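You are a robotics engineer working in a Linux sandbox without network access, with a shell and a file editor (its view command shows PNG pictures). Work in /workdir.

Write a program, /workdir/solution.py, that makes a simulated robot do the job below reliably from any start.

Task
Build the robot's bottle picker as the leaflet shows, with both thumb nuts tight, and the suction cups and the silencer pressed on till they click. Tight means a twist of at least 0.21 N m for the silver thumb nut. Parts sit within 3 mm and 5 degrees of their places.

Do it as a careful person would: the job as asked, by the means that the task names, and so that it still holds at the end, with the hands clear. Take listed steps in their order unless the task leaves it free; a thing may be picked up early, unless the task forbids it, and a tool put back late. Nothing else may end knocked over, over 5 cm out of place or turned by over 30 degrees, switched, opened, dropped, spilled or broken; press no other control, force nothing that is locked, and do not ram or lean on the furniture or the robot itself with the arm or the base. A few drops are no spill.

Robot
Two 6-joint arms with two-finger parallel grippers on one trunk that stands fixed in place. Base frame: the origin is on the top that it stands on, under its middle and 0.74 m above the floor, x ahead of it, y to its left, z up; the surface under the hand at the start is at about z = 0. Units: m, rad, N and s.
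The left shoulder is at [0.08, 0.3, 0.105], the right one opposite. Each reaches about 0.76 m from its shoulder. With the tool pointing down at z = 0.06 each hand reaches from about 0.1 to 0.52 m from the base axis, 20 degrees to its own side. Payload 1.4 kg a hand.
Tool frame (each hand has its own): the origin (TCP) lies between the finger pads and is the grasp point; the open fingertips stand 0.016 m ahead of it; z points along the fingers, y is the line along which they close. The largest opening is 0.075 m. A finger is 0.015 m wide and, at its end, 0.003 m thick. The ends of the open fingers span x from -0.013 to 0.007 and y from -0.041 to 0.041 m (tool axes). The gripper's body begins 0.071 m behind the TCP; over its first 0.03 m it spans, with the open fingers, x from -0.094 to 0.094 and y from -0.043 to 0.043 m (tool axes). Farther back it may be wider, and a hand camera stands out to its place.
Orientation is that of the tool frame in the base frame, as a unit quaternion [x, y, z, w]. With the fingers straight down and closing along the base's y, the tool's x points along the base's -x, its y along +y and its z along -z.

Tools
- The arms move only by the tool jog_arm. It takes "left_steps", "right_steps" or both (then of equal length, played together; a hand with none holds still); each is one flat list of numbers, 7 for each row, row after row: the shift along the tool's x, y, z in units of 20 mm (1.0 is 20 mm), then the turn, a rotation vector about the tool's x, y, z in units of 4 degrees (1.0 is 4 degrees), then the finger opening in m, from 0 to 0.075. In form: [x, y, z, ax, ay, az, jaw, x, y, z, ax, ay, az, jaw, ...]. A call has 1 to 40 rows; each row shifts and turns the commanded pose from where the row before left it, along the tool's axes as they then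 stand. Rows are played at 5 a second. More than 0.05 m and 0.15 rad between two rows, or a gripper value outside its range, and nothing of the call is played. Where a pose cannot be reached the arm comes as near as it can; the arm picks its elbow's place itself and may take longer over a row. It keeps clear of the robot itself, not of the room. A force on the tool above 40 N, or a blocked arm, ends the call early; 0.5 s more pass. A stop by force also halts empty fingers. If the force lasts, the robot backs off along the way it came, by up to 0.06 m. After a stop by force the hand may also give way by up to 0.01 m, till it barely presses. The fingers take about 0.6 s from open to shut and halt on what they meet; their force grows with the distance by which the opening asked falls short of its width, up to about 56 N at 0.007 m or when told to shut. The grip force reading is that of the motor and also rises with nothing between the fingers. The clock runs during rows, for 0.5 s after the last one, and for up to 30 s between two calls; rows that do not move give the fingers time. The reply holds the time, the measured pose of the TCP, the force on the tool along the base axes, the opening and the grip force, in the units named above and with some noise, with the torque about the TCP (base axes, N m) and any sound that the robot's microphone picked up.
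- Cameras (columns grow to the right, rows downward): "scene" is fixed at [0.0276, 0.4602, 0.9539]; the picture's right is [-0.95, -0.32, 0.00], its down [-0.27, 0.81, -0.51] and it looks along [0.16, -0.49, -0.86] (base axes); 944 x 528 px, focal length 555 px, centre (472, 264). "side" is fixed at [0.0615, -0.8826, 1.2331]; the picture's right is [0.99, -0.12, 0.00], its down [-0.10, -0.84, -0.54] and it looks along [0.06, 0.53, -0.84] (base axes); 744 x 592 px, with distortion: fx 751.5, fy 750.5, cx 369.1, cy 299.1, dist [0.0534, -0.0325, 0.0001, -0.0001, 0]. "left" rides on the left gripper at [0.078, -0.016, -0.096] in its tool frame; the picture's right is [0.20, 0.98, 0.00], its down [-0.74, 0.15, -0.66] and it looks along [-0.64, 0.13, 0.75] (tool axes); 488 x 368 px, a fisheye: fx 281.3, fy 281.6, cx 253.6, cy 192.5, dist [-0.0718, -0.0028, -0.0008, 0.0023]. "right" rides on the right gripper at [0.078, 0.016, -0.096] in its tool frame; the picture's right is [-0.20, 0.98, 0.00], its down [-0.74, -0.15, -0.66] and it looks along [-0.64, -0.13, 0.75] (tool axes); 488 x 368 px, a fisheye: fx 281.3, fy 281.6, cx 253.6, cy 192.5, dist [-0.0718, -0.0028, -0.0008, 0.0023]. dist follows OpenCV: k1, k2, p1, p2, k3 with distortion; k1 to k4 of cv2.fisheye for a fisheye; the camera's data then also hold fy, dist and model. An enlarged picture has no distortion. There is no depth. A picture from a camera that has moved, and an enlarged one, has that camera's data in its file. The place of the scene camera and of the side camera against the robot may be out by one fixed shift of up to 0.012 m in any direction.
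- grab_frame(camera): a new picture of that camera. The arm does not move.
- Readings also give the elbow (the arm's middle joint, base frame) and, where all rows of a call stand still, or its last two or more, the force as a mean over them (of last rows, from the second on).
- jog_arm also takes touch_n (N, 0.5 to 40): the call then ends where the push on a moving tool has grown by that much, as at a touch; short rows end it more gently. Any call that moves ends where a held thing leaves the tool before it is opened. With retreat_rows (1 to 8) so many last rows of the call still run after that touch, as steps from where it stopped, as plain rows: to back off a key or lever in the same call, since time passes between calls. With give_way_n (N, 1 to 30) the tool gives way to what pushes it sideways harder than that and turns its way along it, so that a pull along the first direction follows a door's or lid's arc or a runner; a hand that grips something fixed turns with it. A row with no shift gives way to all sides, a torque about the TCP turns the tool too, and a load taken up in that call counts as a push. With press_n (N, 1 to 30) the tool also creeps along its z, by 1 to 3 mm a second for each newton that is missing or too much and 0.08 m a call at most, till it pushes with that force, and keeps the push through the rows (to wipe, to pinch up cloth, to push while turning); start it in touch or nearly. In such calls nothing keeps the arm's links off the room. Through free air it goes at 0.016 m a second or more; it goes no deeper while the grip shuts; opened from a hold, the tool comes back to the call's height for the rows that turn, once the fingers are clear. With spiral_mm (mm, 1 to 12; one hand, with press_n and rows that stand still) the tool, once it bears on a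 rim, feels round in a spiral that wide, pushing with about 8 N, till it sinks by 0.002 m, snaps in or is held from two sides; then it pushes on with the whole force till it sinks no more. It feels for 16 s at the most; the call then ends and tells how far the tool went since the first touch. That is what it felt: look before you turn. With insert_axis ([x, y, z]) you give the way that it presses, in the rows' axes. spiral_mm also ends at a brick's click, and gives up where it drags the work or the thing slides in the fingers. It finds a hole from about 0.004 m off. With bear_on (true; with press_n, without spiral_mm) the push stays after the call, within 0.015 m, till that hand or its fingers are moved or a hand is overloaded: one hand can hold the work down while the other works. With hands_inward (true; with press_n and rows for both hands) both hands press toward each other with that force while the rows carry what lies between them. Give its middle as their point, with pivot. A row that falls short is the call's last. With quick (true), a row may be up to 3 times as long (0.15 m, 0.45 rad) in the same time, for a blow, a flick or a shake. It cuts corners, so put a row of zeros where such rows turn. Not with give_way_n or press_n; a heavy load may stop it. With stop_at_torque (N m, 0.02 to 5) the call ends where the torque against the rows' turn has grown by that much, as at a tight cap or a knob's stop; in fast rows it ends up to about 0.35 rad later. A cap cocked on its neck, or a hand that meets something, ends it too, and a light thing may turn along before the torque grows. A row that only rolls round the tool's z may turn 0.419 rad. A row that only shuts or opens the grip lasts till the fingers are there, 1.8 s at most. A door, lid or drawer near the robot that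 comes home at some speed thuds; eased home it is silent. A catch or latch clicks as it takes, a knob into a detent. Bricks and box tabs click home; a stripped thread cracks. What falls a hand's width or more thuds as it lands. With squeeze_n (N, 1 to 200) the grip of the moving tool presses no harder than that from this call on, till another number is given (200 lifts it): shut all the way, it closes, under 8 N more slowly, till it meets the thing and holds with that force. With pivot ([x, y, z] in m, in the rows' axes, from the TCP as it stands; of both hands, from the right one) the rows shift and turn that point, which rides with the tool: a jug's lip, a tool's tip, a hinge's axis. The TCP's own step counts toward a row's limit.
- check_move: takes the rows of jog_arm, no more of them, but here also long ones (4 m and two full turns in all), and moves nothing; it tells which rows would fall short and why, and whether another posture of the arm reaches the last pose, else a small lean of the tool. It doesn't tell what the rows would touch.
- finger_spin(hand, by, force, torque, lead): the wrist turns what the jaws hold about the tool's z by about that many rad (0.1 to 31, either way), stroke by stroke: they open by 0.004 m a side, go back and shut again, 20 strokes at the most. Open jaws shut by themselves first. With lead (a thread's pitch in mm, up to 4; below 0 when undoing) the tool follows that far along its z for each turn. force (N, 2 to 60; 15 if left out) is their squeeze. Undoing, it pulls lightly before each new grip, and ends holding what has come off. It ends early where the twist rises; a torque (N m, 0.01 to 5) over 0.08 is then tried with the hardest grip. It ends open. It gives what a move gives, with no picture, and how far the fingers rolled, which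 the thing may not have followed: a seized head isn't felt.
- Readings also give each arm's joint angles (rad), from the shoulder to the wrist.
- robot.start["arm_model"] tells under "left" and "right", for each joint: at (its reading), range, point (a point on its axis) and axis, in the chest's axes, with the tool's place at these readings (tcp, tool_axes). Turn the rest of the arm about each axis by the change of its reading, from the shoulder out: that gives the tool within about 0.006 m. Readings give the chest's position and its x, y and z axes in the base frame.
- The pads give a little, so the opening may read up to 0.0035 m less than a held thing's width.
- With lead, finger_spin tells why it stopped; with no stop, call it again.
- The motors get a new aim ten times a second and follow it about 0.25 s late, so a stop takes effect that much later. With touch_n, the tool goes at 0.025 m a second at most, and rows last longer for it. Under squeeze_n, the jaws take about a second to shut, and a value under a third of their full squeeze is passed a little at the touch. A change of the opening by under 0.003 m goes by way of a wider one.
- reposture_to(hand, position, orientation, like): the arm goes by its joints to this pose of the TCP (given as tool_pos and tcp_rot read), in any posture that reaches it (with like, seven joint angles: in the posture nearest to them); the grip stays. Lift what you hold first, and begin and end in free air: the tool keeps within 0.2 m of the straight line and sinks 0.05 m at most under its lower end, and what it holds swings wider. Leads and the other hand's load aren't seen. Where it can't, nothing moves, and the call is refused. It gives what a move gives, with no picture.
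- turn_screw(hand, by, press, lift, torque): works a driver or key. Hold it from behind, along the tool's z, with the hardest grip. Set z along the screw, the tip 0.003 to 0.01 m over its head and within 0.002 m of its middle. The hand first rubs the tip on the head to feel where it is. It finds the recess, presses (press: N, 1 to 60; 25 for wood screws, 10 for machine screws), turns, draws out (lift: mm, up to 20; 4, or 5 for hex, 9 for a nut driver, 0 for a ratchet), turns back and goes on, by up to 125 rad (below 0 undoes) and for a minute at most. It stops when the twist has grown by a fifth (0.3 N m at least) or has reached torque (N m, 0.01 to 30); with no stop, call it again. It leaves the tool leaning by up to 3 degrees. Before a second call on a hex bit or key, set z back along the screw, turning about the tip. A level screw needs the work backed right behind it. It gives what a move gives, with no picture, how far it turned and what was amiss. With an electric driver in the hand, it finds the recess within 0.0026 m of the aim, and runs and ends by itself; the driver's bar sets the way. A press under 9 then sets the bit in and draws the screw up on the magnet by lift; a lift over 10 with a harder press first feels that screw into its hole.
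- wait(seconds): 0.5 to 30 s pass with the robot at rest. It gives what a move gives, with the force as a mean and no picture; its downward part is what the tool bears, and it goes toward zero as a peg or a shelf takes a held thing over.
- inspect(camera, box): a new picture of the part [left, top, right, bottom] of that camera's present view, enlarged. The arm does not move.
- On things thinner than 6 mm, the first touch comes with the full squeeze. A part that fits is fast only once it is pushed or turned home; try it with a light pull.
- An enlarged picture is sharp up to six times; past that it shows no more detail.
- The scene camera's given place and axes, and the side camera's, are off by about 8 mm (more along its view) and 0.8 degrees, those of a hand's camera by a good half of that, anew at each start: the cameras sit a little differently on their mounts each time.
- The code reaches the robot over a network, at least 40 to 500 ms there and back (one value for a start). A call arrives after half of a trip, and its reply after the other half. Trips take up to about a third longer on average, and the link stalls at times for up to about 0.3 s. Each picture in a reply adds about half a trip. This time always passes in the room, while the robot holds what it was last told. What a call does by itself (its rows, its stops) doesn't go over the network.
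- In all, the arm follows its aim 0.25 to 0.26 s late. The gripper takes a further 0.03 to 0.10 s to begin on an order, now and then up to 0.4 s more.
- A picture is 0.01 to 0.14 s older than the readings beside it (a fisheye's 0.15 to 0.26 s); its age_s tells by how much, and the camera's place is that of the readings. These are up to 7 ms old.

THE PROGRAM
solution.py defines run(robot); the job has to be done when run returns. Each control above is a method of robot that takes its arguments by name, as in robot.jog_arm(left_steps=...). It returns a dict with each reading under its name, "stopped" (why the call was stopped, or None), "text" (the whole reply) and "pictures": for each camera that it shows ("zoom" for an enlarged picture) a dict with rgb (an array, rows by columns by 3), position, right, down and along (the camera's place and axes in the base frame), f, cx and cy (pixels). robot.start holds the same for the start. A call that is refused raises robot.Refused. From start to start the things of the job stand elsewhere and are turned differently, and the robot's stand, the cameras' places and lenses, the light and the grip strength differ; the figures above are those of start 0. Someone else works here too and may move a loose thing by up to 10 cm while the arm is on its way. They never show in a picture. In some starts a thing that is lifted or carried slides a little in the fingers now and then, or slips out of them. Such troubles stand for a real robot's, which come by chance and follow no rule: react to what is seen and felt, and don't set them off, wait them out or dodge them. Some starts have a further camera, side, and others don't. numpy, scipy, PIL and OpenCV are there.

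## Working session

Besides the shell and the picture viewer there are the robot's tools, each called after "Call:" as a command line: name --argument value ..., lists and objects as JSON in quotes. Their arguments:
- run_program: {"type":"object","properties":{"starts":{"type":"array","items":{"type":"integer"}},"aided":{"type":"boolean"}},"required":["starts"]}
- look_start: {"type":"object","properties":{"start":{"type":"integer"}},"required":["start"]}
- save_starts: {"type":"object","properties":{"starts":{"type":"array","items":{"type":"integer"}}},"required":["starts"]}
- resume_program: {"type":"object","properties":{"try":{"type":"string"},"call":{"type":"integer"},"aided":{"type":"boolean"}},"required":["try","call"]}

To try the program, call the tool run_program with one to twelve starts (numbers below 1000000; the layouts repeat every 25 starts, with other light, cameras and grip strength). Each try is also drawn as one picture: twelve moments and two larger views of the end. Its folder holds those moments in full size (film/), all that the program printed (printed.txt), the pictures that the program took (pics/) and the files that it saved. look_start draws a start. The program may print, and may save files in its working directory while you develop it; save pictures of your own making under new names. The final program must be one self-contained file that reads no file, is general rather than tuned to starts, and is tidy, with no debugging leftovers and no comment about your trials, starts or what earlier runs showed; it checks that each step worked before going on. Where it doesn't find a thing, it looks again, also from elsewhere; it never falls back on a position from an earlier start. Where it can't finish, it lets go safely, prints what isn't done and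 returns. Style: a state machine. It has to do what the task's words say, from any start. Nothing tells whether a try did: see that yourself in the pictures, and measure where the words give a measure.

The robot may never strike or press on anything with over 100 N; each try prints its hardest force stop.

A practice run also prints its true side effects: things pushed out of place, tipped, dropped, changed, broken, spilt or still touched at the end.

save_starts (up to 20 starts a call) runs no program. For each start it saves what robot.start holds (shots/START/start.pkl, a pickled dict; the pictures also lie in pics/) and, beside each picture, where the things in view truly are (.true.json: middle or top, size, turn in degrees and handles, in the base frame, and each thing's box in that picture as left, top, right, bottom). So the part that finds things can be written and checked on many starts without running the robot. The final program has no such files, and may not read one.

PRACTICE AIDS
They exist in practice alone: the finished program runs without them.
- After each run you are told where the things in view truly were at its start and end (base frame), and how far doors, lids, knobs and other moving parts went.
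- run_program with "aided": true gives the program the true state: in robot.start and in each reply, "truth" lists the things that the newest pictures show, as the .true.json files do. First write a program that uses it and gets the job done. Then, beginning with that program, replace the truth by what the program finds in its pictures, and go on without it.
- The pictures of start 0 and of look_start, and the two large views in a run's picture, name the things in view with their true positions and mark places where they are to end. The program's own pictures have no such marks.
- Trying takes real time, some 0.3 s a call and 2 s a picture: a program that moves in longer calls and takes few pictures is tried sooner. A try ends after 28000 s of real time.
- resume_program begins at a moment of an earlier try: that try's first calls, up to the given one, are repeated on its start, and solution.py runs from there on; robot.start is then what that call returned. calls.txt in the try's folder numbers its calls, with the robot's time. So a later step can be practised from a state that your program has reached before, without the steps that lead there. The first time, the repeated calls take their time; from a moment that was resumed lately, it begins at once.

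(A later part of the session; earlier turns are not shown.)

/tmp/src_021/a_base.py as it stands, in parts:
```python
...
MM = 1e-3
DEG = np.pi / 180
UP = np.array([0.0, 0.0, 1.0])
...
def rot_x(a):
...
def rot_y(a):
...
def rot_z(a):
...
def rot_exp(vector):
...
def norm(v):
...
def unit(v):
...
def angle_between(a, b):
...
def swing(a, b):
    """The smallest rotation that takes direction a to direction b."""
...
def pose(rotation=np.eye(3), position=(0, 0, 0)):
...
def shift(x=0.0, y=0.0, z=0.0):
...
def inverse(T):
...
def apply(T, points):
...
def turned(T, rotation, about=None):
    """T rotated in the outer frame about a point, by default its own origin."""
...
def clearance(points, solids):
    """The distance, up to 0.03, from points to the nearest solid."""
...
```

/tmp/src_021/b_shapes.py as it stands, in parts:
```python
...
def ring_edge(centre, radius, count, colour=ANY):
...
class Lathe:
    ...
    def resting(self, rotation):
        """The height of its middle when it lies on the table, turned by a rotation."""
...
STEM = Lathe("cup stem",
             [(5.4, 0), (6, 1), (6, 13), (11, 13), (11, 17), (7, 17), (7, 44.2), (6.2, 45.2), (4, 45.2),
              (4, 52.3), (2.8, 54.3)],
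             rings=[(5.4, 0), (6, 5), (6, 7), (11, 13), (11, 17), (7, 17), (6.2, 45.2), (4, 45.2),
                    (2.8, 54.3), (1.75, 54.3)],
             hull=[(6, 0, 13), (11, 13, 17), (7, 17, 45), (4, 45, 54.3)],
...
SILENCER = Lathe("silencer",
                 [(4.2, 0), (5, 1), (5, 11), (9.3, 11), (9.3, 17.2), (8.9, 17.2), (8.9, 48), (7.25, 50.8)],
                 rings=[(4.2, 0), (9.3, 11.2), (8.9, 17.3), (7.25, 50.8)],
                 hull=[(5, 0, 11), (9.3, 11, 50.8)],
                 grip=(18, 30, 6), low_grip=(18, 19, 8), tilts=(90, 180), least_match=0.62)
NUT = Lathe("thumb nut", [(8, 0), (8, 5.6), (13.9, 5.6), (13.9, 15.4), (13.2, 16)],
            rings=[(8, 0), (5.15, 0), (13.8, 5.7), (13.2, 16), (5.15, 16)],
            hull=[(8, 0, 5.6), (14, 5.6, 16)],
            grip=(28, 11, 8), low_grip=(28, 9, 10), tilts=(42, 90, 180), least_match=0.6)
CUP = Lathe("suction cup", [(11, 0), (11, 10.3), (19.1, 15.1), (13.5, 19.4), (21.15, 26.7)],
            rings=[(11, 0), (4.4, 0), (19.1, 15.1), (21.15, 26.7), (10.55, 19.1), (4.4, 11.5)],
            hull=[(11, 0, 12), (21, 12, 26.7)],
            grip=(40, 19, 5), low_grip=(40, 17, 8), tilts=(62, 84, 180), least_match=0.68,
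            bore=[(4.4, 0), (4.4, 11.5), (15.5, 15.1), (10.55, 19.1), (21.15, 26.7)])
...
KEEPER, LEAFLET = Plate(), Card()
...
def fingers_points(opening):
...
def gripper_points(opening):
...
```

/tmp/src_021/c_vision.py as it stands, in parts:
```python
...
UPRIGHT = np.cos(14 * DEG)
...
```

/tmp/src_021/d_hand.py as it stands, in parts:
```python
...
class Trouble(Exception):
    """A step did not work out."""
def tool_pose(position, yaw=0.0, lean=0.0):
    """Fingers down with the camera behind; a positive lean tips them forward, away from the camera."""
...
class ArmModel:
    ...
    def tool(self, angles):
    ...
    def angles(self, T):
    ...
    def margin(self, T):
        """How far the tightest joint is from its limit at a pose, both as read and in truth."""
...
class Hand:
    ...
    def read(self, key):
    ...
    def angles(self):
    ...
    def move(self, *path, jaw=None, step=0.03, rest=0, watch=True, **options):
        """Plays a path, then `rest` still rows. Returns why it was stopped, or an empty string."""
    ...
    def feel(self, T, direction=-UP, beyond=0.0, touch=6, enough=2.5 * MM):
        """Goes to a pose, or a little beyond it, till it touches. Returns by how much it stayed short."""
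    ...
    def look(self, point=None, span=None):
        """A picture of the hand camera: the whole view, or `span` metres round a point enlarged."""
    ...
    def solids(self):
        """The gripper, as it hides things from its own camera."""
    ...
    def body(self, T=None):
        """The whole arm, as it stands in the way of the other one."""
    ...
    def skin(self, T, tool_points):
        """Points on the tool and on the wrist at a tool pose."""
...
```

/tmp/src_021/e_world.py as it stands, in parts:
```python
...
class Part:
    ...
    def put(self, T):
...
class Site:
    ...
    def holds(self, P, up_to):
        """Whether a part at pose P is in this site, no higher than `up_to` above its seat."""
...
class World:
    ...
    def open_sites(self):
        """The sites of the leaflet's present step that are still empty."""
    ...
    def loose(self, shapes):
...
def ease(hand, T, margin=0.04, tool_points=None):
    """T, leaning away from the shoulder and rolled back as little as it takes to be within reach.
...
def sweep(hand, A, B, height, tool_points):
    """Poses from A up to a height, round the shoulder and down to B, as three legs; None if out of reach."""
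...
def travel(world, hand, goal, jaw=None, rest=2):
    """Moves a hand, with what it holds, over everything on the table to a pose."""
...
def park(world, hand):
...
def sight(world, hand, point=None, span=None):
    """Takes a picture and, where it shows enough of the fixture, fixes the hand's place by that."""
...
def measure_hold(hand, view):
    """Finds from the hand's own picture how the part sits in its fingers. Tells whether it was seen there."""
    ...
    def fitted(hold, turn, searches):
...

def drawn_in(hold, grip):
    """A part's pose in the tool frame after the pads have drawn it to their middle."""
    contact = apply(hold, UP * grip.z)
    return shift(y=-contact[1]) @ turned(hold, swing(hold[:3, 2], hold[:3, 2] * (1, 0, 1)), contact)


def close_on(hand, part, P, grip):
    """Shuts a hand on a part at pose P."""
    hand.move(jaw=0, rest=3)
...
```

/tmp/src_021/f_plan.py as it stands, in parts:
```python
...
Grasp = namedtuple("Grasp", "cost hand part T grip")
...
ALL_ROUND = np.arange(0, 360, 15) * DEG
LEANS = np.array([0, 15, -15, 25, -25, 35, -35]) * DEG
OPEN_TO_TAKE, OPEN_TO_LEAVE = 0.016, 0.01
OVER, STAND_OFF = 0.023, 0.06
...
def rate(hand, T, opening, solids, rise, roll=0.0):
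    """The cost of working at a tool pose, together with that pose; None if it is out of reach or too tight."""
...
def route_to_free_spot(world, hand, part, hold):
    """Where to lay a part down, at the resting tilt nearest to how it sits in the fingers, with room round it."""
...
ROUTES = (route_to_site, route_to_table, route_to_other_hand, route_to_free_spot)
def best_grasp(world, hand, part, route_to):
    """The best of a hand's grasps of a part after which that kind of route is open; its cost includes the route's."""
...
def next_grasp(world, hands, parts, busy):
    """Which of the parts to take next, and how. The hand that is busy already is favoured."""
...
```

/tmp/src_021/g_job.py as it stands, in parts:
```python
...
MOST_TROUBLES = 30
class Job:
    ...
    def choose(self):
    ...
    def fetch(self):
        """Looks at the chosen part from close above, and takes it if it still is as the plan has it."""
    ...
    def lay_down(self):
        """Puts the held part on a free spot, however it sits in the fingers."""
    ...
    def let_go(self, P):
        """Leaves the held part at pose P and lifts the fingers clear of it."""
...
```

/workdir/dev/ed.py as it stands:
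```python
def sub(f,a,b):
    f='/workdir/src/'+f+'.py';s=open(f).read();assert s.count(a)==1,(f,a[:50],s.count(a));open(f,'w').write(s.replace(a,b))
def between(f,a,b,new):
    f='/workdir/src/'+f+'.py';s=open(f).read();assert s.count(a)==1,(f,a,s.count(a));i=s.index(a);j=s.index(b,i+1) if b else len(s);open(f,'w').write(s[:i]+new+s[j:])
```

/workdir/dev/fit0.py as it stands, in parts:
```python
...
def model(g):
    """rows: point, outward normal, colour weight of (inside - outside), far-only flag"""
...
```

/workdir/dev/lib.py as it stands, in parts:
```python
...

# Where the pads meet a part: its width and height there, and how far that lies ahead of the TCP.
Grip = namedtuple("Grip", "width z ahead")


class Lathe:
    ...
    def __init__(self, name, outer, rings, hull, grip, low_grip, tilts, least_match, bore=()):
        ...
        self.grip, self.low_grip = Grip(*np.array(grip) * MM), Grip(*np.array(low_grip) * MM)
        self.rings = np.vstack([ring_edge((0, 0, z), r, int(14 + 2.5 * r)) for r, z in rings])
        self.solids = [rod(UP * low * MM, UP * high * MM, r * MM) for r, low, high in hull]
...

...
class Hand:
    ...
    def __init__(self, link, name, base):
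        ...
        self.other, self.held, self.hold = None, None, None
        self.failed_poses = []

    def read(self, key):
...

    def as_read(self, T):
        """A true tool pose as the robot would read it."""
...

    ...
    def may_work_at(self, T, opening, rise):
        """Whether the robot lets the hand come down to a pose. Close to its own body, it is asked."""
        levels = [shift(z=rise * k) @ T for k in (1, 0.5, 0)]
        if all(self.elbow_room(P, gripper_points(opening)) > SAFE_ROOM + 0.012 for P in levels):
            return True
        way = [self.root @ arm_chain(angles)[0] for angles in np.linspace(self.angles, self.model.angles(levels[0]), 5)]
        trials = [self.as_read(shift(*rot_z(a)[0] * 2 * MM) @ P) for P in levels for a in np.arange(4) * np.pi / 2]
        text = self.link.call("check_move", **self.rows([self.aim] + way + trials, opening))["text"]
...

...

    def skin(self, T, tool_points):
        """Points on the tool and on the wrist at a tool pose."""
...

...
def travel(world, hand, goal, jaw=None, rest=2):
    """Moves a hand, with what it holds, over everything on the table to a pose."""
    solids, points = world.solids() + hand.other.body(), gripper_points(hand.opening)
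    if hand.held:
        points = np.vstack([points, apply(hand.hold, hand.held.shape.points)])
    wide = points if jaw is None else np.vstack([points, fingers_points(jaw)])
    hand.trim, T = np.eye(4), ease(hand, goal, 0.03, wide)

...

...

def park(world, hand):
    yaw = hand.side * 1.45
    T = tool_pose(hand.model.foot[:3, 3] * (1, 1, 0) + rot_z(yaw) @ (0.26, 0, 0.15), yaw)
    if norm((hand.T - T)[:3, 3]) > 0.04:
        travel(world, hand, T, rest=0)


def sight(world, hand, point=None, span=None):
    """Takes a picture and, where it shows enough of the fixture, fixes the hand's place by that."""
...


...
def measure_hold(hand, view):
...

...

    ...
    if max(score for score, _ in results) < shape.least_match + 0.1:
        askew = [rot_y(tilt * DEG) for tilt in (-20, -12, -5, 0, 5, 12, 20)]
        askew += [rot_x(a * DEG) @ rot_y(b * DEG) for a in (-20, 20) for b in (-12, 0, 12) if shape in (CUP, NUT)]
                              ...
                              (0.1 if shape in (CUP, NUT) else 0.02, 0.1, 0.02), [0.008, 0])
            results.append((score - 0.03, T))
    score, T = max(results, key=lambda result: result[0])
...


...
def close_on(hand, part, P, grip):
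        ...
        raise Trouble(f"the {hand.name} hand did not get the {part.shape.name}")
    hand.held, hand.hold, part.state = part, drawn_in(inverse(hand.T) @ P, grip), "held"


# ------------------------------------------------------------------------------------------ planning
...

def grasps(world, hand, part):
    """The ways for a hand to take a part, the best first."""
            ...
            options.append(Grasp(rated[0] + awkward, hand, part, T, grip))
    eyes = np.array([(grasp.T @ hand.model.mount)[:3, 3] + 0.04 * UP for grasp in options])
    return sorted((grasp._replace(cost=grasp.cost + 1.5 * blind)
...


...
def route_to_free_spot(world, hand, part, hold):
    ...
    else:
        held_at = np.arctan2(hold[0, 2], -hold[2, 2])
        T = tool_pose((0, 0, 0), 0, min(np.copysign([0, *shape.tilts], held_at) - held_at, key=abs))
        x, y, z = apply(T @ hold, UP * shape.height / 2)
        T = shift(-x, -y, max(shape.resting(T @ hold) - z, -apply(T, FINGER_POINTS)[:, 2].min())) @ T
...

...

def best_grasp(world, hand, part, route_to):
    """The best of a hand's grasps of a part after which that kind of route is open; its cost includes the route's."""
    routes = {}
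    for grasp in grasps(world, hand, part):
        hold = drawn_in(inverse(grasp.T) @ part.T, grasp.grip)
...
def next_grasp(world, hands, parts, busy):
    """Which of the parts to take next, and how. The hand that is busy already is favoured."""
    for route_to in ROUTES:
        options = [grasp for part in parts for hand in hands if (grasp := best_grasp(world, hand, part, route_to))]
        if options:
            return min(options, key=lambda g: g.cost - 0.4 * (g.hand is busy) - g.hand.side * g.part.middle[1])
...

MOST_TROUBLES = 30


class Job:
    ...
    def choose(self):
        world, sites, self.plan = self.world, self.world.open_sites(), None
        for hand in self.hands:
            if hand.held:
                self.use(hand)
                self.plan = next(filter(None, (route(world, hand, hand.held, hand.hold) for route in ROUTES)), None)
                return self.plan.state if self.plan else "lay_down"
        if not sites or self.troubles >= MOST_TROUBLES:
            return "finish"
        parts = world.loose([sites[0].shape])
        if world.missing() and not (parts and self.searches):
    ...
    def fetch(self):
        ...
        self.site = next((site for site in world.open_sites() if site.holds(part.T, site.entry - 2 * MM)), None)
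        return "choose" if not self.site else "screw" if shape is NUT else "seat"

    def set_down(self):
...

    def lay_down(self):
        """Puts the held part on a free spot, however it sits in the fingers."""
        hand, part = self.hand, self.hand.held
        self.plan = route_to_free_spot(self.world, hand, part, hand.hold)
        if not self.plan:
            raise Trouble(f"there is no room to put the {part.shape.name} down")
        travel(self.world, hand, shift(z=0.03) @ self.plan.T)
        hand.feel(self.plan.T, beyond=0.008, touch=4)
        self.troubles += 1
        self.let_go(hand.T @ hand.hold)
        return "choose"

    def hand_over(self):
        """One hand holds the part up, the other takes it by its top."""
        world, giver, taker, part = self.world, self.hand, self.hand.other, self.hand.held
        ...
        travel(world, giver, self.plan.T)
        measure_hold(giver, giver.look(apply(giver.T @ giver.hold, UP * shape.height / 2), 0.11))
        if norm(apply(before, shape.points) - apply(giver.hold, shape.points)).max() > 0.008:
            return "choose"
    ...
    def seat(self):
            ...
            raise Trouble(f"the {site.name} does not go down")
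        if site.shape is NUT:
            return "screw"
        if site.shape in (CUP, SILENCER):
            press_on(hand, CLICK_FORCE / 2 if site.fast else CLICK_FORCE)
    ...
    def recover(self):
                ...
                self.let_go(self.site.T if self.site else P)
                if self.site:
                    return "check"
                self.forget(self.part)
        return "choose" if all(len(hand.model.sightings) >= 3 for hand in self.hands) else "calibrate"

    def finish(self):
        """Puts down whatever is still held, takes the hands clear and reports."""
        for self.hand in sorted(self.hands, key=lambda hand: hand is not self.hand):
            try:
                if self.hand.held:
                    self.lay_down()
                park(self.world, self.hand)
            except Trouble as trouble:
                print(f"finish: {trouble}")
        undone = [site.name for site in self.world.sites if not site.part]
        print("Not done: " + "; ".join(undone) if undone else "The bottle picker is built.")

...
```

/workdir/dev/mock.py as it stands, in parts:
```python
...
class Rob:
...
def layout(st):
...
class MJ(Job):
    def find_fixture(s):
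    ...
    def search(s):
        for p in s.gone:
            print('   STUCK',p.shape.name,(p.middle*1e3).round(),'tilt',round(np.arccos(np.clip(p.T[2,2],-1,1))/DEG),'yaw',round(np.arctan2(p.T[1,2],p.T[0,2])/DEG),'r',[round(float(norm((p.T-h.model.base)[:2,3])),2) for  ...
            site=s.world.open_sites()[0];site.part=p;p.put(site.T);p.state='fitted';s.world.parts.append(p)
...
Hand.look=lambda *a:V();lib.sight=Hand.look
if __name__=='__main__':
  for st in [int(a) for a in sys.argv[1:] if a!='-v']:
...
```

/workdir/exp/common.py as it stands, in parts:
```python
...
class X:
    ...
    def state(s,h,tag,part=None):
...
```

View /workdir/pics/m1.png

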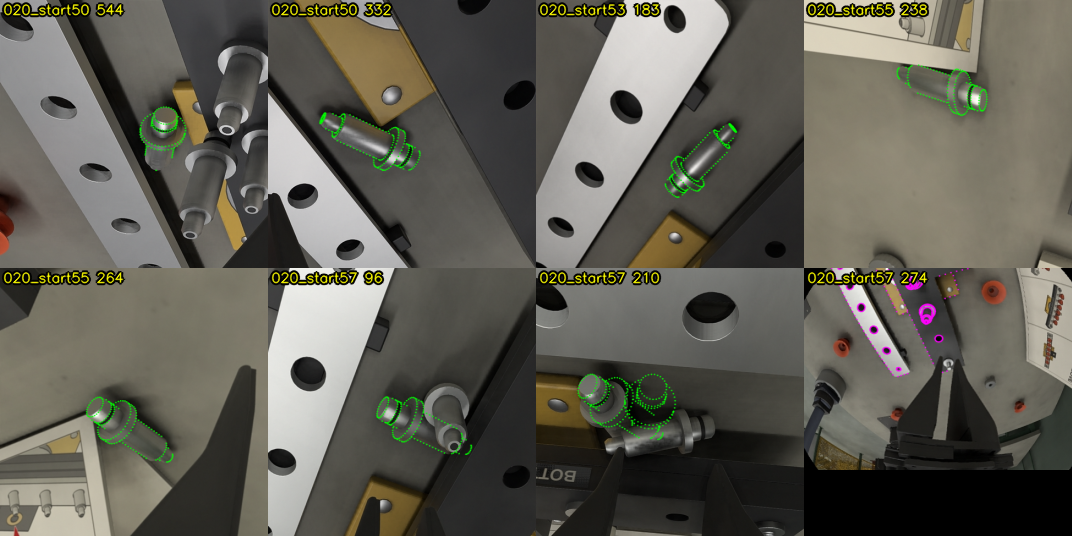

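```bash
cd /workdir/dev && cat > stuck.py <<'E'
"""share of dropped parts near the fixture that no hand can take. stuck.py KIND from to"""
from mock import *
def dense(sh):
    z=np.linspace(0,sh.height,28);r=np.interp(z,sh.outer[:,1],sh.outer[:,0]);a=np.arange(16)*np.pi/8
    rz=np.vstack([np.c_[r,z],sh.outer]);return np.array([(r*np.cos(t),r*np.sin(t),z) for r,z in rz for t in a])
def case(sh,st):
    s,B,L,P=layout(st%12);r=Rob(s);j=MJ(r);j.B,j.L,j.P=B,L,P;j.find_fixture();w=j.world;rng=np.random.default_rng(st)
    first=[k for k,x in enumerate(w.sites) if x.shape is sh];n=first[0]+rng.integers(len(first));order=w.sites[:first[0]]+[w.sites[k] for k in (first[::-1] if sh is STEM else first)]
    for site in order[:n]:
        p=w.loose([site.shape])[0];p.put(site.T);p.state='fitted';site.part=p
    p=w.loose([sh])[0];so=w.solids(p);D=dense(sh)
    while True:
        c=np.array([rng.uniform(-.16,.17),rng.uniform(-.22,.3 if sh is STEM else .2)]);R=rot_z(rng.uniform(0,7))@rot_y(sh.tilts[0] if sh in(STEM,SILENCER) and rng.random()<.85 else rng.choice([0,*sh.tilts]))
        T=pose(R,(*c,sh.resting(R)))@shift(z=-sh.height/2)
        if clearance(apply(T,D),so)<0 or c[0]>.12 and abs(c[1])>.18:continue
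        d=R[:,1]*rng.choice([-1,1])*.002
        for k in range(rng.integers(30)):
            if clearance(apply(shift(*d)@T,D),so)<0:break
            T=shift(*d)@T
        break
    p.put(T)
    for h in j.hands:park(w,h)
    return j,p
if __name__=='__main__':
    sh={'s':STEM,'c':CUP,'n':NUT,'l':SILENCER}[sys.argv[1]];bad=0;lib.print=lambda t:None
    ks=range(int(sys.argv[2]),int(sys.argv[3])) if sys.argv[2]!='-' else [int(a) for a in sys.argv[3:]]
    for st in ks:
        j,p=case(sh,st);T=p.T;m=p.middle;t=time.time();why=''
        g=next_grasp(j.world,j.hands,[p],None)
        if g:
            j.plan=g;state='fetch';log=[]
            try:
                while p.state!='fitted' and len(log)<14:
                    log.append(state[:4])
                    if state=='choose' and p.state=='loose':
                        j.plan=next_grasp(j.world,j.hands,[p],j.hand);state='fetch'
                        if not j.plan:raise Trouble('no grasp later')
                    else:state=getattr(j,state)()
                if p.state!='fitted':why='loop '+' '.join(log)
            except Trouble as e:why=' '.join(log)+' '+str(e)
        else:why='no grasp'
        if why or sys.argv[2]=='-':bad+=bool(why);print(st,(m*1e3).round(),'tilt',round(angle_between(T[:3,2],UP)/DEG),'yaw',round(np.arctan2(T[1,2],T[0,2])/DEG),why or (round(g.cost,1),np.array(g.grip)*1e3),'%.0fs'%(time.time()-t),flush=True)
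    print(sh.name,'bad',bad,'of',len(ks))
E
python3 build.py lib; export OMP_NUM_THREADS=1 OPENBLAS_NUM_THREADS=1; (timeout 560 python3 stuck.py s 0 80 > /tmp/a.txt 2>&1 &) ; timeout 560 sh -c 'python3 stuck.py c 0 40; python3 stuck.py n 0 40' > /tmp/b.txt 2>&1; sleep 5; cat /tmp/a.txt /tmp/b.txt
```

```text
5 [ -67. -145.    9.] tilt 98 yaw -80 no grasp 2s
14 [-38. 155.   9.] tilt 98 yaw -15 fetc choo hand the left hand did not get through: there is no free way 3s
17 [-143.  -94.    9.] tilt 98 yaw -118 loop fetc choo lay_ choo fetc choo hand choo set_ choo fetc choo alig seat 6s
21 [144. 143.   9.] tilt 98 yaw 89 no grasp 1s
24 [ 36. 223.   9.] tilt 98 yaw 35 no grasp 2s
27 [ -41. -144.   15.] tilt 68 yaw 130 fetc choo alig the right hand did not get through: there is no free way 2s
29 [-153.  -15.    9.] tilt 98 yaw 152 loop fetc choo lay_ choo fetc choo hand choo set_ choo fetc choo alig seat 5s
32 [133.   1.   9.] tilt 98 yaw -139 loop fetc choo lay_ choo fetc choo hand choo set_ choo fetc choo alig seat 5s
42 [90. 10.  9.] tilt 98 yaw 91 no grasp 2s
57 [ -43. -146.   15.] tilt 68 yaw -166 fetc choo alig the right hand did not get through: there is no free way 1s
58 [152. -96.   9.] tilt 98 yaw 84 no grasp 1s
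61 [ 91. 128.   9.] tilt 98 yaw -76 loop fetc choo lay_ choo fetc choo hand choo set_ choo fetc choo alig seat 6s
64 [-150.   -1.    9.] tilt 98 yaw -137 loop fetc choo lay_ choo fetc choo hand choo set_ choo fetc choo alig seat 6s
68 [158. 117.   9.] tilt 98 yaw -109 loop fetc choo lay_ choo fetc choo hand choo set_ choo fetc choo alig seat 6s
7 [150. 106.  20.] tilt 84 yaw 90 no grasp 1s
27 [ -44. -159.   20.] tilt 84 yaw 130 no grasp 2s
suction cup bad 2 of 40
4 [ 28. 160.   8.] tilt 180 yaw 32 no grasp 2s
7 [154. 106.  14.] tilt 90 yaw 90 no grasp 1s
20 [ 69. -32.   8.] tilt 180 yaw -103 no grasp 1s
26 [ -38. -179.   11.] tilt 42 yaw -74 no grasp 3s
27 [ -38. -154.   14.] tilt 90 yaw 130 no grasp 2s
thumb nut bad 5 of 40
```

```bash
cd /workdir && grep -n "OPEN_TO_TAKE\|OPEN_TO_LEAVE\|\.grip\b\|low_grip" src/*.py | cut -c1-170
```

```text
src/b_shapes.py:45:    It is taken by `grip` when it stands and by `low_grip` when it lies at one of its `tilts`.
src/b_shapes.py:49:    def __init__(self, name, outer, rings, hull, grip, low_grip, tilts, least_match, bore=()):
src/b_shapes.py:53:        self.grip, self.low_grip = Grip(*np.array(grip) * MM), Grip(*np.array(low_grip) * MM)
src/b_shapes.py:95:             grip=(14, 31, 6), low_grip=(22, 15, 7), tilts=(98, 68), least_match=0.48)
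src/b_shapes.py:100:                 grip=(18, 30, 6), low_grip=(18, 19, 8), tilts=(90, 180), least_match=0.62)
src/b_shapes.py:104:            grip=(28, 11, 8), low_grip=(28, 9, 10), tilts=(42, 90, 180), least_match=0.6)
src/b_shapes.py:108:            grip=(40, 19, 5), low_grip=(40, 17, 8), tilts=(62, 84, 180), least_match=0.68,
src/e_world.py:378:        hand.move(jaw=grip.width + OPEN_TO_TAKE, rest=3)
src/f_plan.py:8:OPEN_TO_TAKE, OPEN_TO_LEAVE = 0.016, 0.01
src/f_plan.py:35:    grips, yaws = [shape.grip], np.arctan2(axis[1], axis[0]) + np.array([0, np.pi])
src/f_plan.py:38:        grips, yaws = [shape.grip if part.upright else shape.low_grip], ALL_ROUND
src/f_plan.py:40:        grips, skews, asides = [shape.low_grip, shape.grip], (0, 0.4, -0.4), (0, 0.005, -0.005)
src/f_plan.py:42:        T, opening = tool_pose(apply(part.T, UP * grip.z), yaw + skew, lean), grip.width + OPEN_TO_TAKE
src/f_plan.py:57:    old, new = (apply(P, UP * grasp.grip.z) for P in (before, after))
src/f_plan.py:66:    solids, opening = world.solids(part), part.shape.grip.width + OPEN_TO_LEAVE
src/f_plan.py:121:    if shape is KEEPER or apply(inverse(hold), UP * shape.low_grip.ahead)[2] > shape.low_grip.z + 0.008:
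src/f_plan.py:123:    fingers = gripper_points(shape.grip.width + OPEN_TO_TAKE)
src/f_plan.py:124:    top = UP * (shape.grip.z + shape.grip.ahead + (0.15 if hold[0, 2] > 0 else 0.19) * shape.height)
src/f_plan.py:126:    takes = [(clearance(apply(hold @ take, fingers), gripper_solids(shape.low_grip.width) + BODY_SOLIDS), take)
src/f_plan.py:158:        opening, solids = shape.low_grip.width + OPEN_TO_LEAVE, world.solids(part)
src/f_plan.py:171:        hold = drawn_in(inverse(grasp.T) @ part.T, grasp.grip)
src/f_plan.py:172:        kind = (grasp.grip, *hold[:3, 2].round(1))
src/f_plan.py:175:        if routes[kind] and hand.may_work_at(grasp.T, grasp.grip.width + OPEN_TO_TAKE, part.top + OVER - grasp.T[2, 3]):
src/g_job.py:7:OPEN_TO_TURN = NUT.grip.width + 0.012
src/g_job.py:86:        position = self.axis + (NUT.grip.z + NUT.grip.ahead + 0.7 * MM) * UP
src/g_job.py:89:        return abs(hand.opening - NUT.grip.width) < 5 * MM and self.room(-1) < -0.6
src/g_job.py:196:        travel(world, self.use(hand), shift(z=part.top + 0.03 - T[2, 3]) @ T, jaw=grip.width + OPEN_TO_TAKE)
src/g_job.py:247:        travel(world, taker, T @ shift(z=-STAND_OFF), jaw=shape.grip.width + 0.03)
src/g_job.py:252:            taker.move(jaw=shape.grip.width + OPEN_TO_TAKE, rest=2)
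src/g_job.py:256:            close_on(taker, part, P, shape.grip)
src/g_job.py:261:        giver.move(jaw=giver.opening + OPEN_TO_TAKE, rest=3)
src/g_job.py:414:        hand.move(jaw=max(hand.opening + 2 * MM, self.part.shape.grip.width) + OPEN_TO_LEAVE, rest=3)
```

```bash
cd /workdir && python3 - <<'E'
exec(open('/workdir/dev/ed.py').read())
sub('b_shapes','''# Where the pads meet a part: its width and height there, and how far that lies ahead of the TCP.
Grip = namedtuple("Grip", "width z ahead")
''','''class Grip(namedtuple("Grip", "width z ahead slack yaw", defaults=(16 * MM, 0.0))):
    """Where the pads meet a part: its width and height there, and how far that lies ahead of the TCP.

    The fingers come down wider by `slack`, and turned by `yaw` from closing across the part's axis.
    """

    @property
    def opening(self):
        return self.width + self.slack
''')
sub('b_shapes','''        self.rings = np.vstack([ring_edge((0, 0, z)''','''        self.end_grip = Grip(self.height, self.height / 2, 8 * MM, yaw=np.pi / 2)
        self.rings = np.vstack([ring_edge((0, 0, z)''')
sub('e_world','jaw=grip.width + OPEN_TO_TAKE','jaw=grip.opening')
sub('f_plan','OPEN_TO_TAKE, OPEN_TO_LEAVE = 0.016, 0.01\nOVER, STAND_OFF = 0.023, 0.06','OPEN_TO_LEAVE, OVER, STAND_OFF = 0.01, 0.023, 0.06')
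between('f_plan','def grasps(','    eyes = np.array','''def grasps(world, hand, part, cramped):
    """The ways for a hand to take a part, the best first. For a cramped spot, less sure ones are tried."""
    shape, solids, options = part.shape, world.solids(part), []
    axis = part.T[:3, 1 if shape is KEEPER else 2]
    grips, yaws = [shape.grip], np.arctan2(axis[1], axis[0]) + np.array([0, np.pi])
    skews, asides, cants = [0], [(0, 0)], [0]
    if abs(axis[2]) > UPRIGHT:
        grips, yaws = [shape.grip if part.upright else shape.low_grip], ALL_ROUND
    elif shape is not KEEPER:
        grips = [shape.low_grip, shape.grip] + [shape.end_grip] * cramped
        skews, asides = (0, 0.4, -0.4), [(0, 0), (0, 5), (0, -5)]
    if cramped and shape is not KEEPER:
        grips = [grip._replace(slack=9 * MM) for grip in grips]
        asides, cants = [(0, 0), (0, 2.5), (0, -2.5), (4, 0), (-4, 0)], (0, 0.3, -0.3)
    for grip, yaw, lean, skew, cant, aside, shallower in itertools.product(grips, yaws, LEANS, skews, cants,
                                                                           np.multiply(asides, MM), (0, 0.004)):
        T = tool_pose(apply(part.T, UP * grip.z), yaw + grip.yaw + skew, lean) @ pose(rot_x(cant))
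        T = T @ shift(*aside, -min(grip.ahead + shallower, 0.012))
        T[2, 3] += max(0, part.floor - apply(T, fingers_points(grip.opening))[:, 2].min())
        rated = rate(hand, T, grip.opening, solids, 0.025)
        if rated and (not cramped or comes_down(T, grip.opening, solids + part.solids)):
            awkward = 2.5 * abs(lean) + 4 * abs(skew) + 5 * abs(cant) + 250 * norm(aside) + 300 * shallower
            options.append(Grasp(rated[0] + awkward + grip.yaw, hand, part, T, grip))
''')
sub('f_plan','def grasps(','''def comes_down(T, opening, solids):
    """Whether the open fingers get straight down to a pose."""
    fingers = apply(T, fingers_points(opening))
    return clearance(np.vstack([fingers + z * UP for z in np.arange(0, 0.04, 0.005)]), solids) > 0


def grasps(''')
sub('f_plan','gripper_points(shape.grip.width + OPEN_TO_TAKE)','gripper_points(shape.grip.opening)')
sub('f_plan','grasp.grip.width + OPEN_TO_TAKE','grasp.grip.opening')
sub('f_plan','def best_grasp(world, hand, part, route_to):','def best_grasp(world, hand, part, route_to, cramped=False):')
sub('f_plan','for grasp in grasps(world, hand, part):','for grasp in grasps(world, hand, part, cramped):')
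sub('f_plan','''    for route_to in ROUTES:
        options = [grasp for part in parts for hand in hands if (grasp := best_grasp(world, hand, part, route_to))]
''','''    for way in [(route_to, False) for route_to in ROUTES] + [(route_to_free_spot, True)]:
        options = [grasp for part in parts for hand in hands if (grasp := best_grasp(world, hand, part, *way))]
''')
between('f_plan','        held_at = np.arctan2','        x, y, z = apply(T @ hold','''        T = min((tool_pose((0, 0, 0), 0, lean) for lean in np.arange(-45, 46) * DEG),
                key=lambda T: abs(np.r_[0, shape.tilts] - angle_between((T @ hold)[:3, 2], UP)).min() + 0.5 * T[2, 2])
''')
sub('f_plan','''        opening, solids = shape.low_grip.width + OPEN_TO_LEAVE, world.solids(part)
''','''        opening, solids = np.ptp(apply(hold, shape.points)[:, 1]) + OPEN_TO_LEAVE, world.solids(part)
''')
sub('g_job','jaw=grip.width + OPEN_TO_TAKE','jaw=grip.opening')
sub('g_job','jaw=shape.grip.width + OPEN_TO_TAKE','jaw=shape.grip.opening')
sub('g_job','giver.opening + OPEN_TO_TAKE','giver.opening + shape.grip.slack')
between('e_world','def drawn_in(','def close_on','''def drawn_in(hold, grip):
    """A part's pose in the tool frame after the pads have drawn it to their middle. If far askew, it stays so."""
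    contact, axis = apply(hold, UP * grip.z), hold[:3, 2]
    return shift(y=-contact[1]) @ turned(hold, swing(axis, axis * (1, abs(axis[1]) > 0.2, 1)), contact)


''')
s=open('src/e_world.py').read()+'''

def pull_clear(world, hand):
    """Draws a part that was taken under an overhang out sideways, till its way up is free."""
    solids, part = world.solids(), hand.held.shape.points
    points = apply(hand.goal, np.vstack([gripper_points(hand.opening), apply(hand.hold, part)]))
    needed = min(clearance(points, solids) - MM, 0)
    for length, angle in itertools.product(np.arange(0, 0.045, 0.005), ALL_ROUND):
        aside = rot_z(angle)[0] * length
        way = np.vstack([np.linspace(0 * aside, aside, 4), np.linspace(aside, aside + 0.06 * UP, 10)])
        if clearance(np.vstack(points + way[:, None]), solids) >= needed:
            if length:
                hand.move(shift(*aside * (1 + 2 * MM / length)) @ hand.goal, step=0.004, rest=1, touch_n=8)
            return
'''
open('src/e_world.py','w').write(s)
sub('g_job','''        return "choose" if not self.site else "screw" if shape is NUT else "seat"
''','''        if self.site:
            return "screw" if shape is NUT else "seat"
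        pull_clear(world, hand)
        return "choose"
''')
E
sed -i 's/len(log)<14/len(log)<24/' dev/stuck.py; sed -i 's/grasps(s.world,h,p)/grasps(s.world,h,p,True)/' dev/mock.py
cd dev; python3 build.py lib; export OMP_NUM_THREADS=1 OPENBLAS_NUM_THREADS=1; (timeout 560 python3 stuck.py s - 5 14 21 24 27 42 57 58 17 > /tmp/a.txt 2>&1 &) ; timeout 560 sh -c 'python3 stuck.py c - 7 27; python3 stuck.py n - 4 7 20 26 27' > /tmp/b.txt 2>&1; sleep 25; cat /tmp/a.txt /tmp/b.txt
```

```text
5 [ -67. -145.    9.] tilt 98 yaw -80 (np.float64(6.5), array([  54.3 ,   27.15,    8.  ,    9.  , 1570.8 ])) 9s
14 [-38. 155.   9.] tilt 98 yaw -15 (np.float64(4.9), array([22., 15.,  7., 16.,  0.])) 4s
21 [144. 143.   9.] tilt 98 yaw 89 (np.float64(9.5), array([  54.3 ,   27.15,    8.  ,    9.  , 1570.8 ])) 8s
24 [ 36. 223.   9.] tilt 98 yaw 35 (np.float64(8.3), array([  54.3 ,   27.15,    8.  ,    9.  , 1570.8 ])) 9s
27 [ -41. -144.   15.] tilt 68 yaw 130 fetc choo alig the right hand did not get through: there is no free way 2s
42 [90. 10.  9.] tilt 98 yaw 91 (np.float64(7.7), array([  54.3 ,   27.15,    8.  ,    9.  , 1570.8 ])) 9s
57 [ -43. -146.   15.] tilt 68 yaw -166 (np.float64(3.2), array([14., 31.,  6., 16.,  0.])) 1s
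58 [152. -96.   9.] tilt 98 yaw 84 (np.float64(8.9), array([  54.3 ,   27.15,    8.  ,    9.  , 1570.8 ])) 8s
17 [-143.  -94.    9.] tilt 98 yaw -118 (np.float64(5.6), array([14., 31.,  6., 16.,  0.])) 6s
cup stem bad 1 of 9
7 [150. 106.  20.] tilt 84 yaw 90 (np.float64(6.4), array([  26.7 ,   13.35,    8.  ,    9.  , 1570.8 ])) 6s
27 [ -44. -159.   20.] tilt 84 yaw 130 (np.float64(7.6), array([  26.7 ,   13.35,    8.  ,    9.  , 1570.8 ])) 8s
suction cup bad 0 of 2
4 [ 28. 160.   8.] tilt 180 yaw 32 (np.float64(7.5), array([28.,  9., 10.,  9.,  0.])) 9s
7 [154. 106.  14.] tilt 90 yaw 90 (np.float64(7.0), array([  16. ,    8. ,    8. ,    9. , 1570.8])) 6s
20 [ 69. -32.   8.] tilt 180 yaw -103 (np.float64(8.4), array([28.,  9., 10.,  9.,  0.])) 11s
26 [ -38. -179.   11.] tilt 42 yaw -74 no grasp 7s
27 [ -38. -154.   14.] tilt 90 yaw 130 (np.float64(9.2), array([  16. ,    8. ,    8. ,    9. , 1570.8])) 7s
thumb nut bad 1 of 5
```

```bash
cd /workdir/dev && cat > t19.py <<'E'
from stuck import *
j,p=case(STEM,27);g=j.plan=next_grasp(j.world,j.hands,[p],None);print(g.hand.name,g.hand.model.angles(g.T),g.hand.model.margin(g.T),g.T[:3,3]*1e3)
j.fetch();h=j.hand;print(h.T[:3,3]*1e3);print(j.choose());T=j.plan.T;print(T[:3,3]*1e3,h.model.angles(T))
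so=j.world.solids()+h.other.body();pts=np.vstack([gripper_points(h.opening),apply(h.hold,STEM.points)])
G=ease(h,shift(z=.026)@T,.03,pts)
for H in(.09,.15,.2,.25):
    legs=sweep(h,h.goal,G,H,pts)
    if legs:print(H,[[round(clearance(h.skin(P,pts),so)*1e3) for P in l] for l in legs])
    else:print(H,None)
E
python3 t19.py
```

```text
right [ 0.6  -0.52  1.26 -0.82 -0.61  1.69] 0.19584630847562434 [ -47.03 -137.03   25.13]
[ -55.61 -145.58   25.07]
align
[  -5.41 -125.     71.38] [-0.15 -0.57  0.92 -0.94  0.08  0.13]
0.09 [[-11, -12, -2, 1], [1, 1, 5, 18, 17, 15, 14, 14, 13, 13, 14, 13, 13, 12, 12, 12, 12, 12, 12, 13], [13]]
0.15 [[-11, -13, 1, 9, 30, 30], [30, 30, 30, 30, 30, 30, 30, 30, 30, 30, 30, 30, 30, 30, 30, 30, 30, 30, 30, 30], [30, 30, 13]]
0.2 [[-11, -13, 1, 9, 30, 30, 30, 30], [30, 30, 30, 30, 30, 30, 30, 30, 30, 30, 30, 30, 30, 30, 30, 30, 30, 30, 30, 30], [30, 30, 30, 30, 13]]
0.25 None
```

```bash
cd /workdir && python3 - <<'E'
exec(open('/workdir/dev/ed.py').read())
sub('e_world','''    solids, part = world.solids(), hand.held.shape.points
    points = apply(hand.goal, np.vstack([gripper_points(hand.opening), apply(hand.hold, part)]))
''','''    solids, points = world.solids(), hand.skin(hand.goal, hand.points())
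''')
sub('e_world','''        if clearance(np.vstack(points + way[:, None]), solids) >= needed:
            if length:
                hand.move(shift(*aside * (1 + 2 * MM / length)) @ hand.goal, step=0.004, rest=1, touch_n=8)
            return
''','''        if clearance(np.vstack(points + way[:, None]), solids) >= needed:
            if length:
                hand.move(shift(*aside + 2 * MM * unit(aside)) @ hand.goal, step=0.004, rest=1, touch_n=8)
            return
''')
sub('e_world','''    solids, points = world.solids() + hand.other.body(), gripper_points(hand.opening)
    if hand.held:
        points = np.vstack([points, apply(hand.hold, hand.held.shape.points)])
''','''    solids, points = world.solids() + hand.other.body(), hand.points()
''')
sub('d_hand','''    def skin(self, T, tool_points):''','''    def points(self):
        """Points on the gripper and on what it holds, in the tool frame."""
        points = gripper_points(self.opening)
        return np.vstack([points, apply(self.hold, self.held.shape.points)]) if self.held else points

    def skin(self, T, tool_points):''')
between('e_world','        askew = [rot_y(tilt * DEG) for tilt','            results.append((score - 0.03, T))','''        wobbly = shape in (CUP, NUT) or abs(hand.hold[2, 2]) < 0.7
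        sideways = unit(np.cross(hand.hold[:3, 2], (0, 1, 0)))
        askew = [rot_y(tilt * DEG) for tilt in (-20, -12, -5, 0, 5, 12, 20)]
        askew += [rot_exp(a * DEG * sideways) @ rot_y(b * DEG) for a in (-20, -10, 10, 20) for b in (-12, 0, 12) if wobbly]
        for slid, rotation in itertools.product((0, 0.007, 0.014), askew):
            score, T = fitted(shift(*slid * -tool[2, :3]) @ pose(rotation) @ hand.hold,
                              (0.1, 0.1, 0.1) if wobbly else (0.02, 0.1, 0.02), [0.008, 0])
''')
sub('d_hand','''        """Whether the robot lets the hand come down to a pose. Close to its own body, it is asked."""
        levels = [shift(z=rise * k) @ T for k in (1, 0.5, 0)]
''','''        """Whether the robot lets the hand come down to a pose. Close to its own body, it is asked.

        The other hand does not count while it is near, since it is going to make way.
        """
        levels = [shift(z=rise * k) @ T for k in (1, 0.5, 0)]
''')
sub('d_hand','''        return not short or int(re.findall(r"\\d+", short[1])[-1]) <= len(way)
''','''        return (not short or int(re.findall(r"\\d+", short[1])[-1]) <= len(way)
                or "other arm" in text and norm((self.other.T - T)[:2, 3]) < 0.25)
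''')
E
grep -m1 "\[273\]" runs/020_start53/dbg.txt; grep -m2 "\[8[45]\].*check_move" runs/020_start50/dbg.txt; cat dev/replay.py
```

```text
[273]    >> check_move {} ['left hand would fall short: row 4, 5, 6, 7, 8, 9, 10, 11, 12, 13, 14, 15, 16, 17 (row 4: the arm would meet the other arm; short by 0.131 m and 0.384 rad; another posture of the arm reaches the last pose)']
[84]    >> check_move {} ['right hand would fall short: row 4, 5, 6, 7, 8, 9, 10, 11, 12, 13, 14, 15, 16, 17 (row 4: the arm would meet the other arm; short by 0.033 m and 0.07 rad; no clear posture reaches the last pose from here; it does with the tool turned by [0.07, 0.227, 0.105] rad about the base axes)']
[85]    >> check_move {} ['right hand would fall short: row 4, 5, 6, 7, 8, 9, 10, 11, 12, 13, 14, 15, 16, 17 (row 4: the arm would meet the other arm; short by 0.021 m and 0.052 rad; no clear posture reaches the last pose from here; it does with the tool turned by [0.262, 0.052, -0.017] rad about the base axes)']
"""replay.py hold|look runs...: runs the present code on the logged pictures"""
from off import *
import lib,collections
NM={'cup stem':'cup stem','suction cup':'suction cup','silver thumb nut':'thumb nut','exhaust silencer':'silencer','keeper plate':'keeper plate'}
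def events(run,kinds,states):
    LL=load(run);L={x[0]:x for x in LL};S=[(n,s) for n,s,_ in load(run,'snap.pkl')];fs=files(run);idx=[n for n,name,*_ in LL if name in('grab_frame','inspect')]
    B=inverse(cell_truth(L[0][3]['truth'])) if 'truth' in L[0][3] else None;done=set()
    for n,tag,kw in load(run,'keep.pkl'):
        n0,s=[x for x in S if x[0]<n][-1]
        if kw.get('kind') in kinds and s in states and n not in done:
            done.add(n);j=job_at(run,n0,s);j.link.reading=[d for k,_,_,d,*_ in LL if k<=n and 'left_tool_pos' in d][-1]
            h=[h for h in j.hands if h.name==L[n][2]['camera']][0];v=view(fs[idx.index(n)]);v.T=kw['T'];h.trim=np.eye(4);h.trim=v.T@inverse(h.T@h.model.mount)
            def err(sh,P,n=n):
                m=apply(P,UP*sh.height/2);return min((((apply(B,t['centre'])-m)*1e3,angle_between(P[:3,2],UP)/DEG-t['tilt']) for t in L[n][3].get('truth',[]) if NM.get(t['name'])==sh.name),key=lambda x:norm(x[0]),default=(np.ones(3)*99,0))
            yield n,j,h,v,kw,err
if __name__=='__main__':
  R=collections.defaultdict(list);got={};lib.keep=lambda tag,**k:got.update({k.get('kind'):k})
  for run in [os.path.basename(r) for a in sys.argv[2:] for r in sorted(glob.glob('/workdir/runs/'+a+('*' if '_' not in a else '')))]:
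    if sys.argv[1]=='hold':
        for n,j,h,v,kw,err in events(run,('hold',),('align','set_down','hand_over')):
            sh=h.held.shape;t=time.time();measure_hold(h,v);e,a=err(sh,got['hold']['P']);e0,a0=err(sh,kw['P']);R[sh.name].append((got['hold']['score'],*(h.T[:3,:3].T@e),a,time.time()-t))
            if norm(e-e0)>.7 or abs(a)>3:print(run[4:],n,sh.name,'old %.2f'%kw['score'],e0.round(1),round(a0),'new %.2f'%got['hold']['score'],e.round(1),round(a))
    else:
        for n,j,h,v,kw,err in events(run,('identify','keeper','track'),('fetch',)):
            h.look=lambda *a:v;lib.sight=lambda *a:v;p=j.plan.part;sh=p.shape;t=time.time();ok=look_at(j.world,h,p);e,a=err(p.shape,p.T);et,_=err(sh,got['track']['P']);sc=got['track']['score']
            if ok:R[sh.name].append((sc,*(h.T[:3,:3].T@e),a,time.time()-t))
            if not ok or norm(e)>3.5 or sc<sh.least_match:print(run[4:],n,sh.name,ok,'track %.2f'%sc,et.round(),'final',e.round(),round(a))
  for k,v in R.items():
    v=np.array(v);print(k,len(v),'mean',v.mean(0).round(2),'sd',v.std(0).round(2))
```

```bash
cd /workdir && python3 - <<'E'
exec(open('/workdir/dev/ed.py').read())
sub('d_hand','''        return (not short or int(re.findall(r"\\d+", short[1])[-1]) <= len(way)
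                or "other arm" in text and norm((self.other.T - T)[:2, 3]) < 0.25)
''','''        return (not short or int(re.findall(r"\\d+", short[1])[-1]) <= len(way)
                or "other arm" in text and not self.other.parked)
''')
sub('d_hand','The other hand does not count while it is near, since it is going to make way.','The other arm does not count as long as it has yet to make way.')
sub('d_hand','''    def as_read(self, T):''','''    @property
    def parking(self):
        yaw = self.side * 1.45
        return tool_pose(self.model.foot[:3, 3] * (1, 1, 0) + rot_z(yaw) @ (0.26, 0, 0.15), yaw)

    @property
    def parked(self):
        return norm((self.T - self.parking)[:3, 3]) < 0.04

    def as_read(self, T):''')
between('e_world','def park(','def sight(','''def park(world, hand):
    if not hand.parked:
        travel(world, hand, hand.parking, rest=0)


''')
# fumbles, last resort, time limit
sub('d_hand','''        self.failed_poses = []
''','''        self.failed_poses, self.fumbles = [], 0
''')
sub('e_world','''drawn_in(inverse(hand.T) @ P, grip), "held"
''','''drawn_in(inverse(hand.T) @ P, grip), "held"
    hand.fumbles = 0
''')
sub('g_job','''                self.plan = next(filter(None, (route(world, hand, hand.held, hand.hold) for route in ROUTES)), None)
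''','''                routes = ROUTES if hand.fumbles < MOST_FUMBLES else []
                self.plan = next(filter(None, (route(world, hand, hand.held, hand.hold) for route in routes)), None)
''')
sub('g_job','MOST_TROUBLES = 30\n','MOST_TROUBLES, MOST_FUMBLES, MOST_SECONDS = 30, 3, 4000\n')
sub('g_job','''            if hand.held:
                hand.move(jaw=0, rest=3, watch=False)
''','''            if hand.held:
                hand.fumbles += 1
                hand.move(jaw=0, rest=3, watch=False)
''')
sub('g_job','''        if not sites or self.troubles >= MOST_TROUBLES:
            return "finish"
''','')
sub('g_job','''        world, sites, self.plan = self.world, self.world.open_sites(), None
''','''        world, sites, self.plan = self.world, self.world.open_sites(), None
        if not sites or self.troubles >= MOST_TROUBLES or self.link.reading["t"] > MOST_SECONDS:
            return "finish"
''')
between('g_job','    def lay_down(self):','    def hand_over','''    def lay_down(self):
        """Puts the held part on a free spot, however it sits in the fingers; as a last resort, on what is below."""
        hand, part = self.hand, self.hand.held
        if hand.fumbles < 2 * MOST_FUMBLES:
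            self.plan = route_to_free_spot(self.world, hand, part, hand.hold)
            if not self.plan:
                raise Trouble(f"there is no room to put the {part.shape.name} down")
            travel(self.world, hand, shift(z=0.03) @ self.plan.T)
        hand.feel(shift(z=-apply(hand.goal, hand.points())[:, 2].min()) @ hand.goal, beyond=0.008, touch=4)
        self.troubles += 1
        self.let_go(hand.T @ hand.hold)
        return "choose"

''')
sub('g_job','''        measure_hold(giver, giver.look(apply(giver.T @ giver.hold, UP * shape.height / 2), 0.11))
''','''        if not measure_hold(giver, giver.look(apply(giver.T @ giver.hold, UP * shape.height / 2), 0.11)):
            raise Trouble(f"the {shape.name} is not seen in the fingers")
''')
between('g_job','''        for self.hand in sorted(self.hands''','''        undone = ''','''        for self.hand in sorted(self.hands, key=lambda hand: hand is not self.hand):
            for self.hand.fumbles in (0, 2 * MOST_FUMBLES):
                try:
                    if self.hand.held:
                        self.lay_down()
                    park(self.world, self.hand)
                except Trouble as trouble:
                    print(f"finish: {trouble}")
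''')
sub('g_job','''        if site.shape is NUT:
            return "screw"
''','''        if site.shape is NUT and site.holds(hand.T @ hand.hold, 3 * MM):
            hand.hold = hand.hold @ pose(rot_x(np.pi), UP * NUT.height)
            hand.move(shift(z=0.02) @ hand.goal, step=0.008)
            raise Trouble(f"the {site.name} slides down its stud: it is upside down")
        if site.shape is NUT:
            return "screw"
''')
E
grep -E "feel|hold thumb|check thumb" runs/020_start58/dbg.txt | awk '{n=substr($1,2)+0} n>560' | head -24 | cut -c1-150; grep -h "hold cup stem" runs/016*/dbg.txt runs/020*/dbg.txt | awk '{print $7}' | sort -n | awk '$1<0.5' | uniq -c | tr '\n' ' '
```

```text
[561] feel [-3.34 -2.83  1.78] [-0.3 -2.1  1.2]
[562] feel [-1.95  0.59 -1.16] [ 1.  -1.6  1.2]
[581] feel [-1.2  -0.46  2.19] [ 0.5 -2.3  1.1]
[591] feel [1.36 0.01 0.28] [ 0.5 -0.4  0.6]
[598] feel [-0.19 -0.71 -0.35] [0.2 0.5 0.6]
[606] feel [-0.5   0.45  0.11] [-1.3  0.5  0.3]
[613] feel [ 0.02 -0.25 -0.03] [0.6 0.5 0. ]
[625] feel [ 0.02  1.22 -0.29] [-0.2  0.3  0.2]
[634] check thumb nut at y = 175 mm 0.18 [  7.13 -10.72   0.    -2.13  -2.51  -6.78]
[636] check thumb nut at y = 175 mm 0.27 [ 1.52 -9.4  -0.    0.3  -1.29  1.2 ]
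[638] check thumb nut at y = 175 mm 0.13 [  5.37 -10.8    0.     2.21  -0.28   6.16]
[647] feel [ 1.55 -0.98 -0.6 ] [-0.4  0.4  3.8]
[651] hold thumb nut [0.53 0.5 ] 0.53 [-1.53 -2.7   0.31 -0.23  0.37  0.78]
[653] feel [ 0.46 -0.05 -0.73] [-0.5  0.3 -0.7]
[748] check thumb nut at y = -175 mm 0.66 [ 4.48  5.47  0.    0.34  0.31 -4.89]
[750] check thumb nut at y = -175 mm 0.62 [-5.81  4.79 -0.    0.69 -0.12 -3.74]
[756] feel [-0.09 -0.22  2.16] [ 0.1 -0.4 -0.4]
[759] hold thumb nut [0.51 0.48] 0.51 [ 0.77 -0.38 -0.11 -0.31  0.4   0.96]
[761] feel [ 0.52 -0.72 -4.23] [-0.4  0.3 -0.1]
[856] check thumb nut at y = 175 mm 0.66 [-1.72  0.79 -0.   -0.23 -1.38 -3.85]
[862] feel [1.02 1.2  0.56] [ 0.5 -1.1  0.7]
[872] feel [0.3  0.64 0.01] [ 0.4 -0.9  1.2]
[875] hold thumb nut [0.57 0.55] 0.57 [-1.89 -0.35  0.05 -0.25  0.34  0.42]
[880] feel [-0.47 -0.16 -1.93] [-0.2  0.5 -0.4]
      1 0.15       1 0.16       1 0.18       1 0.19       6 0.2       9 0.21       5 0.22       1 0.23       1 0.36       2 0.48 
```

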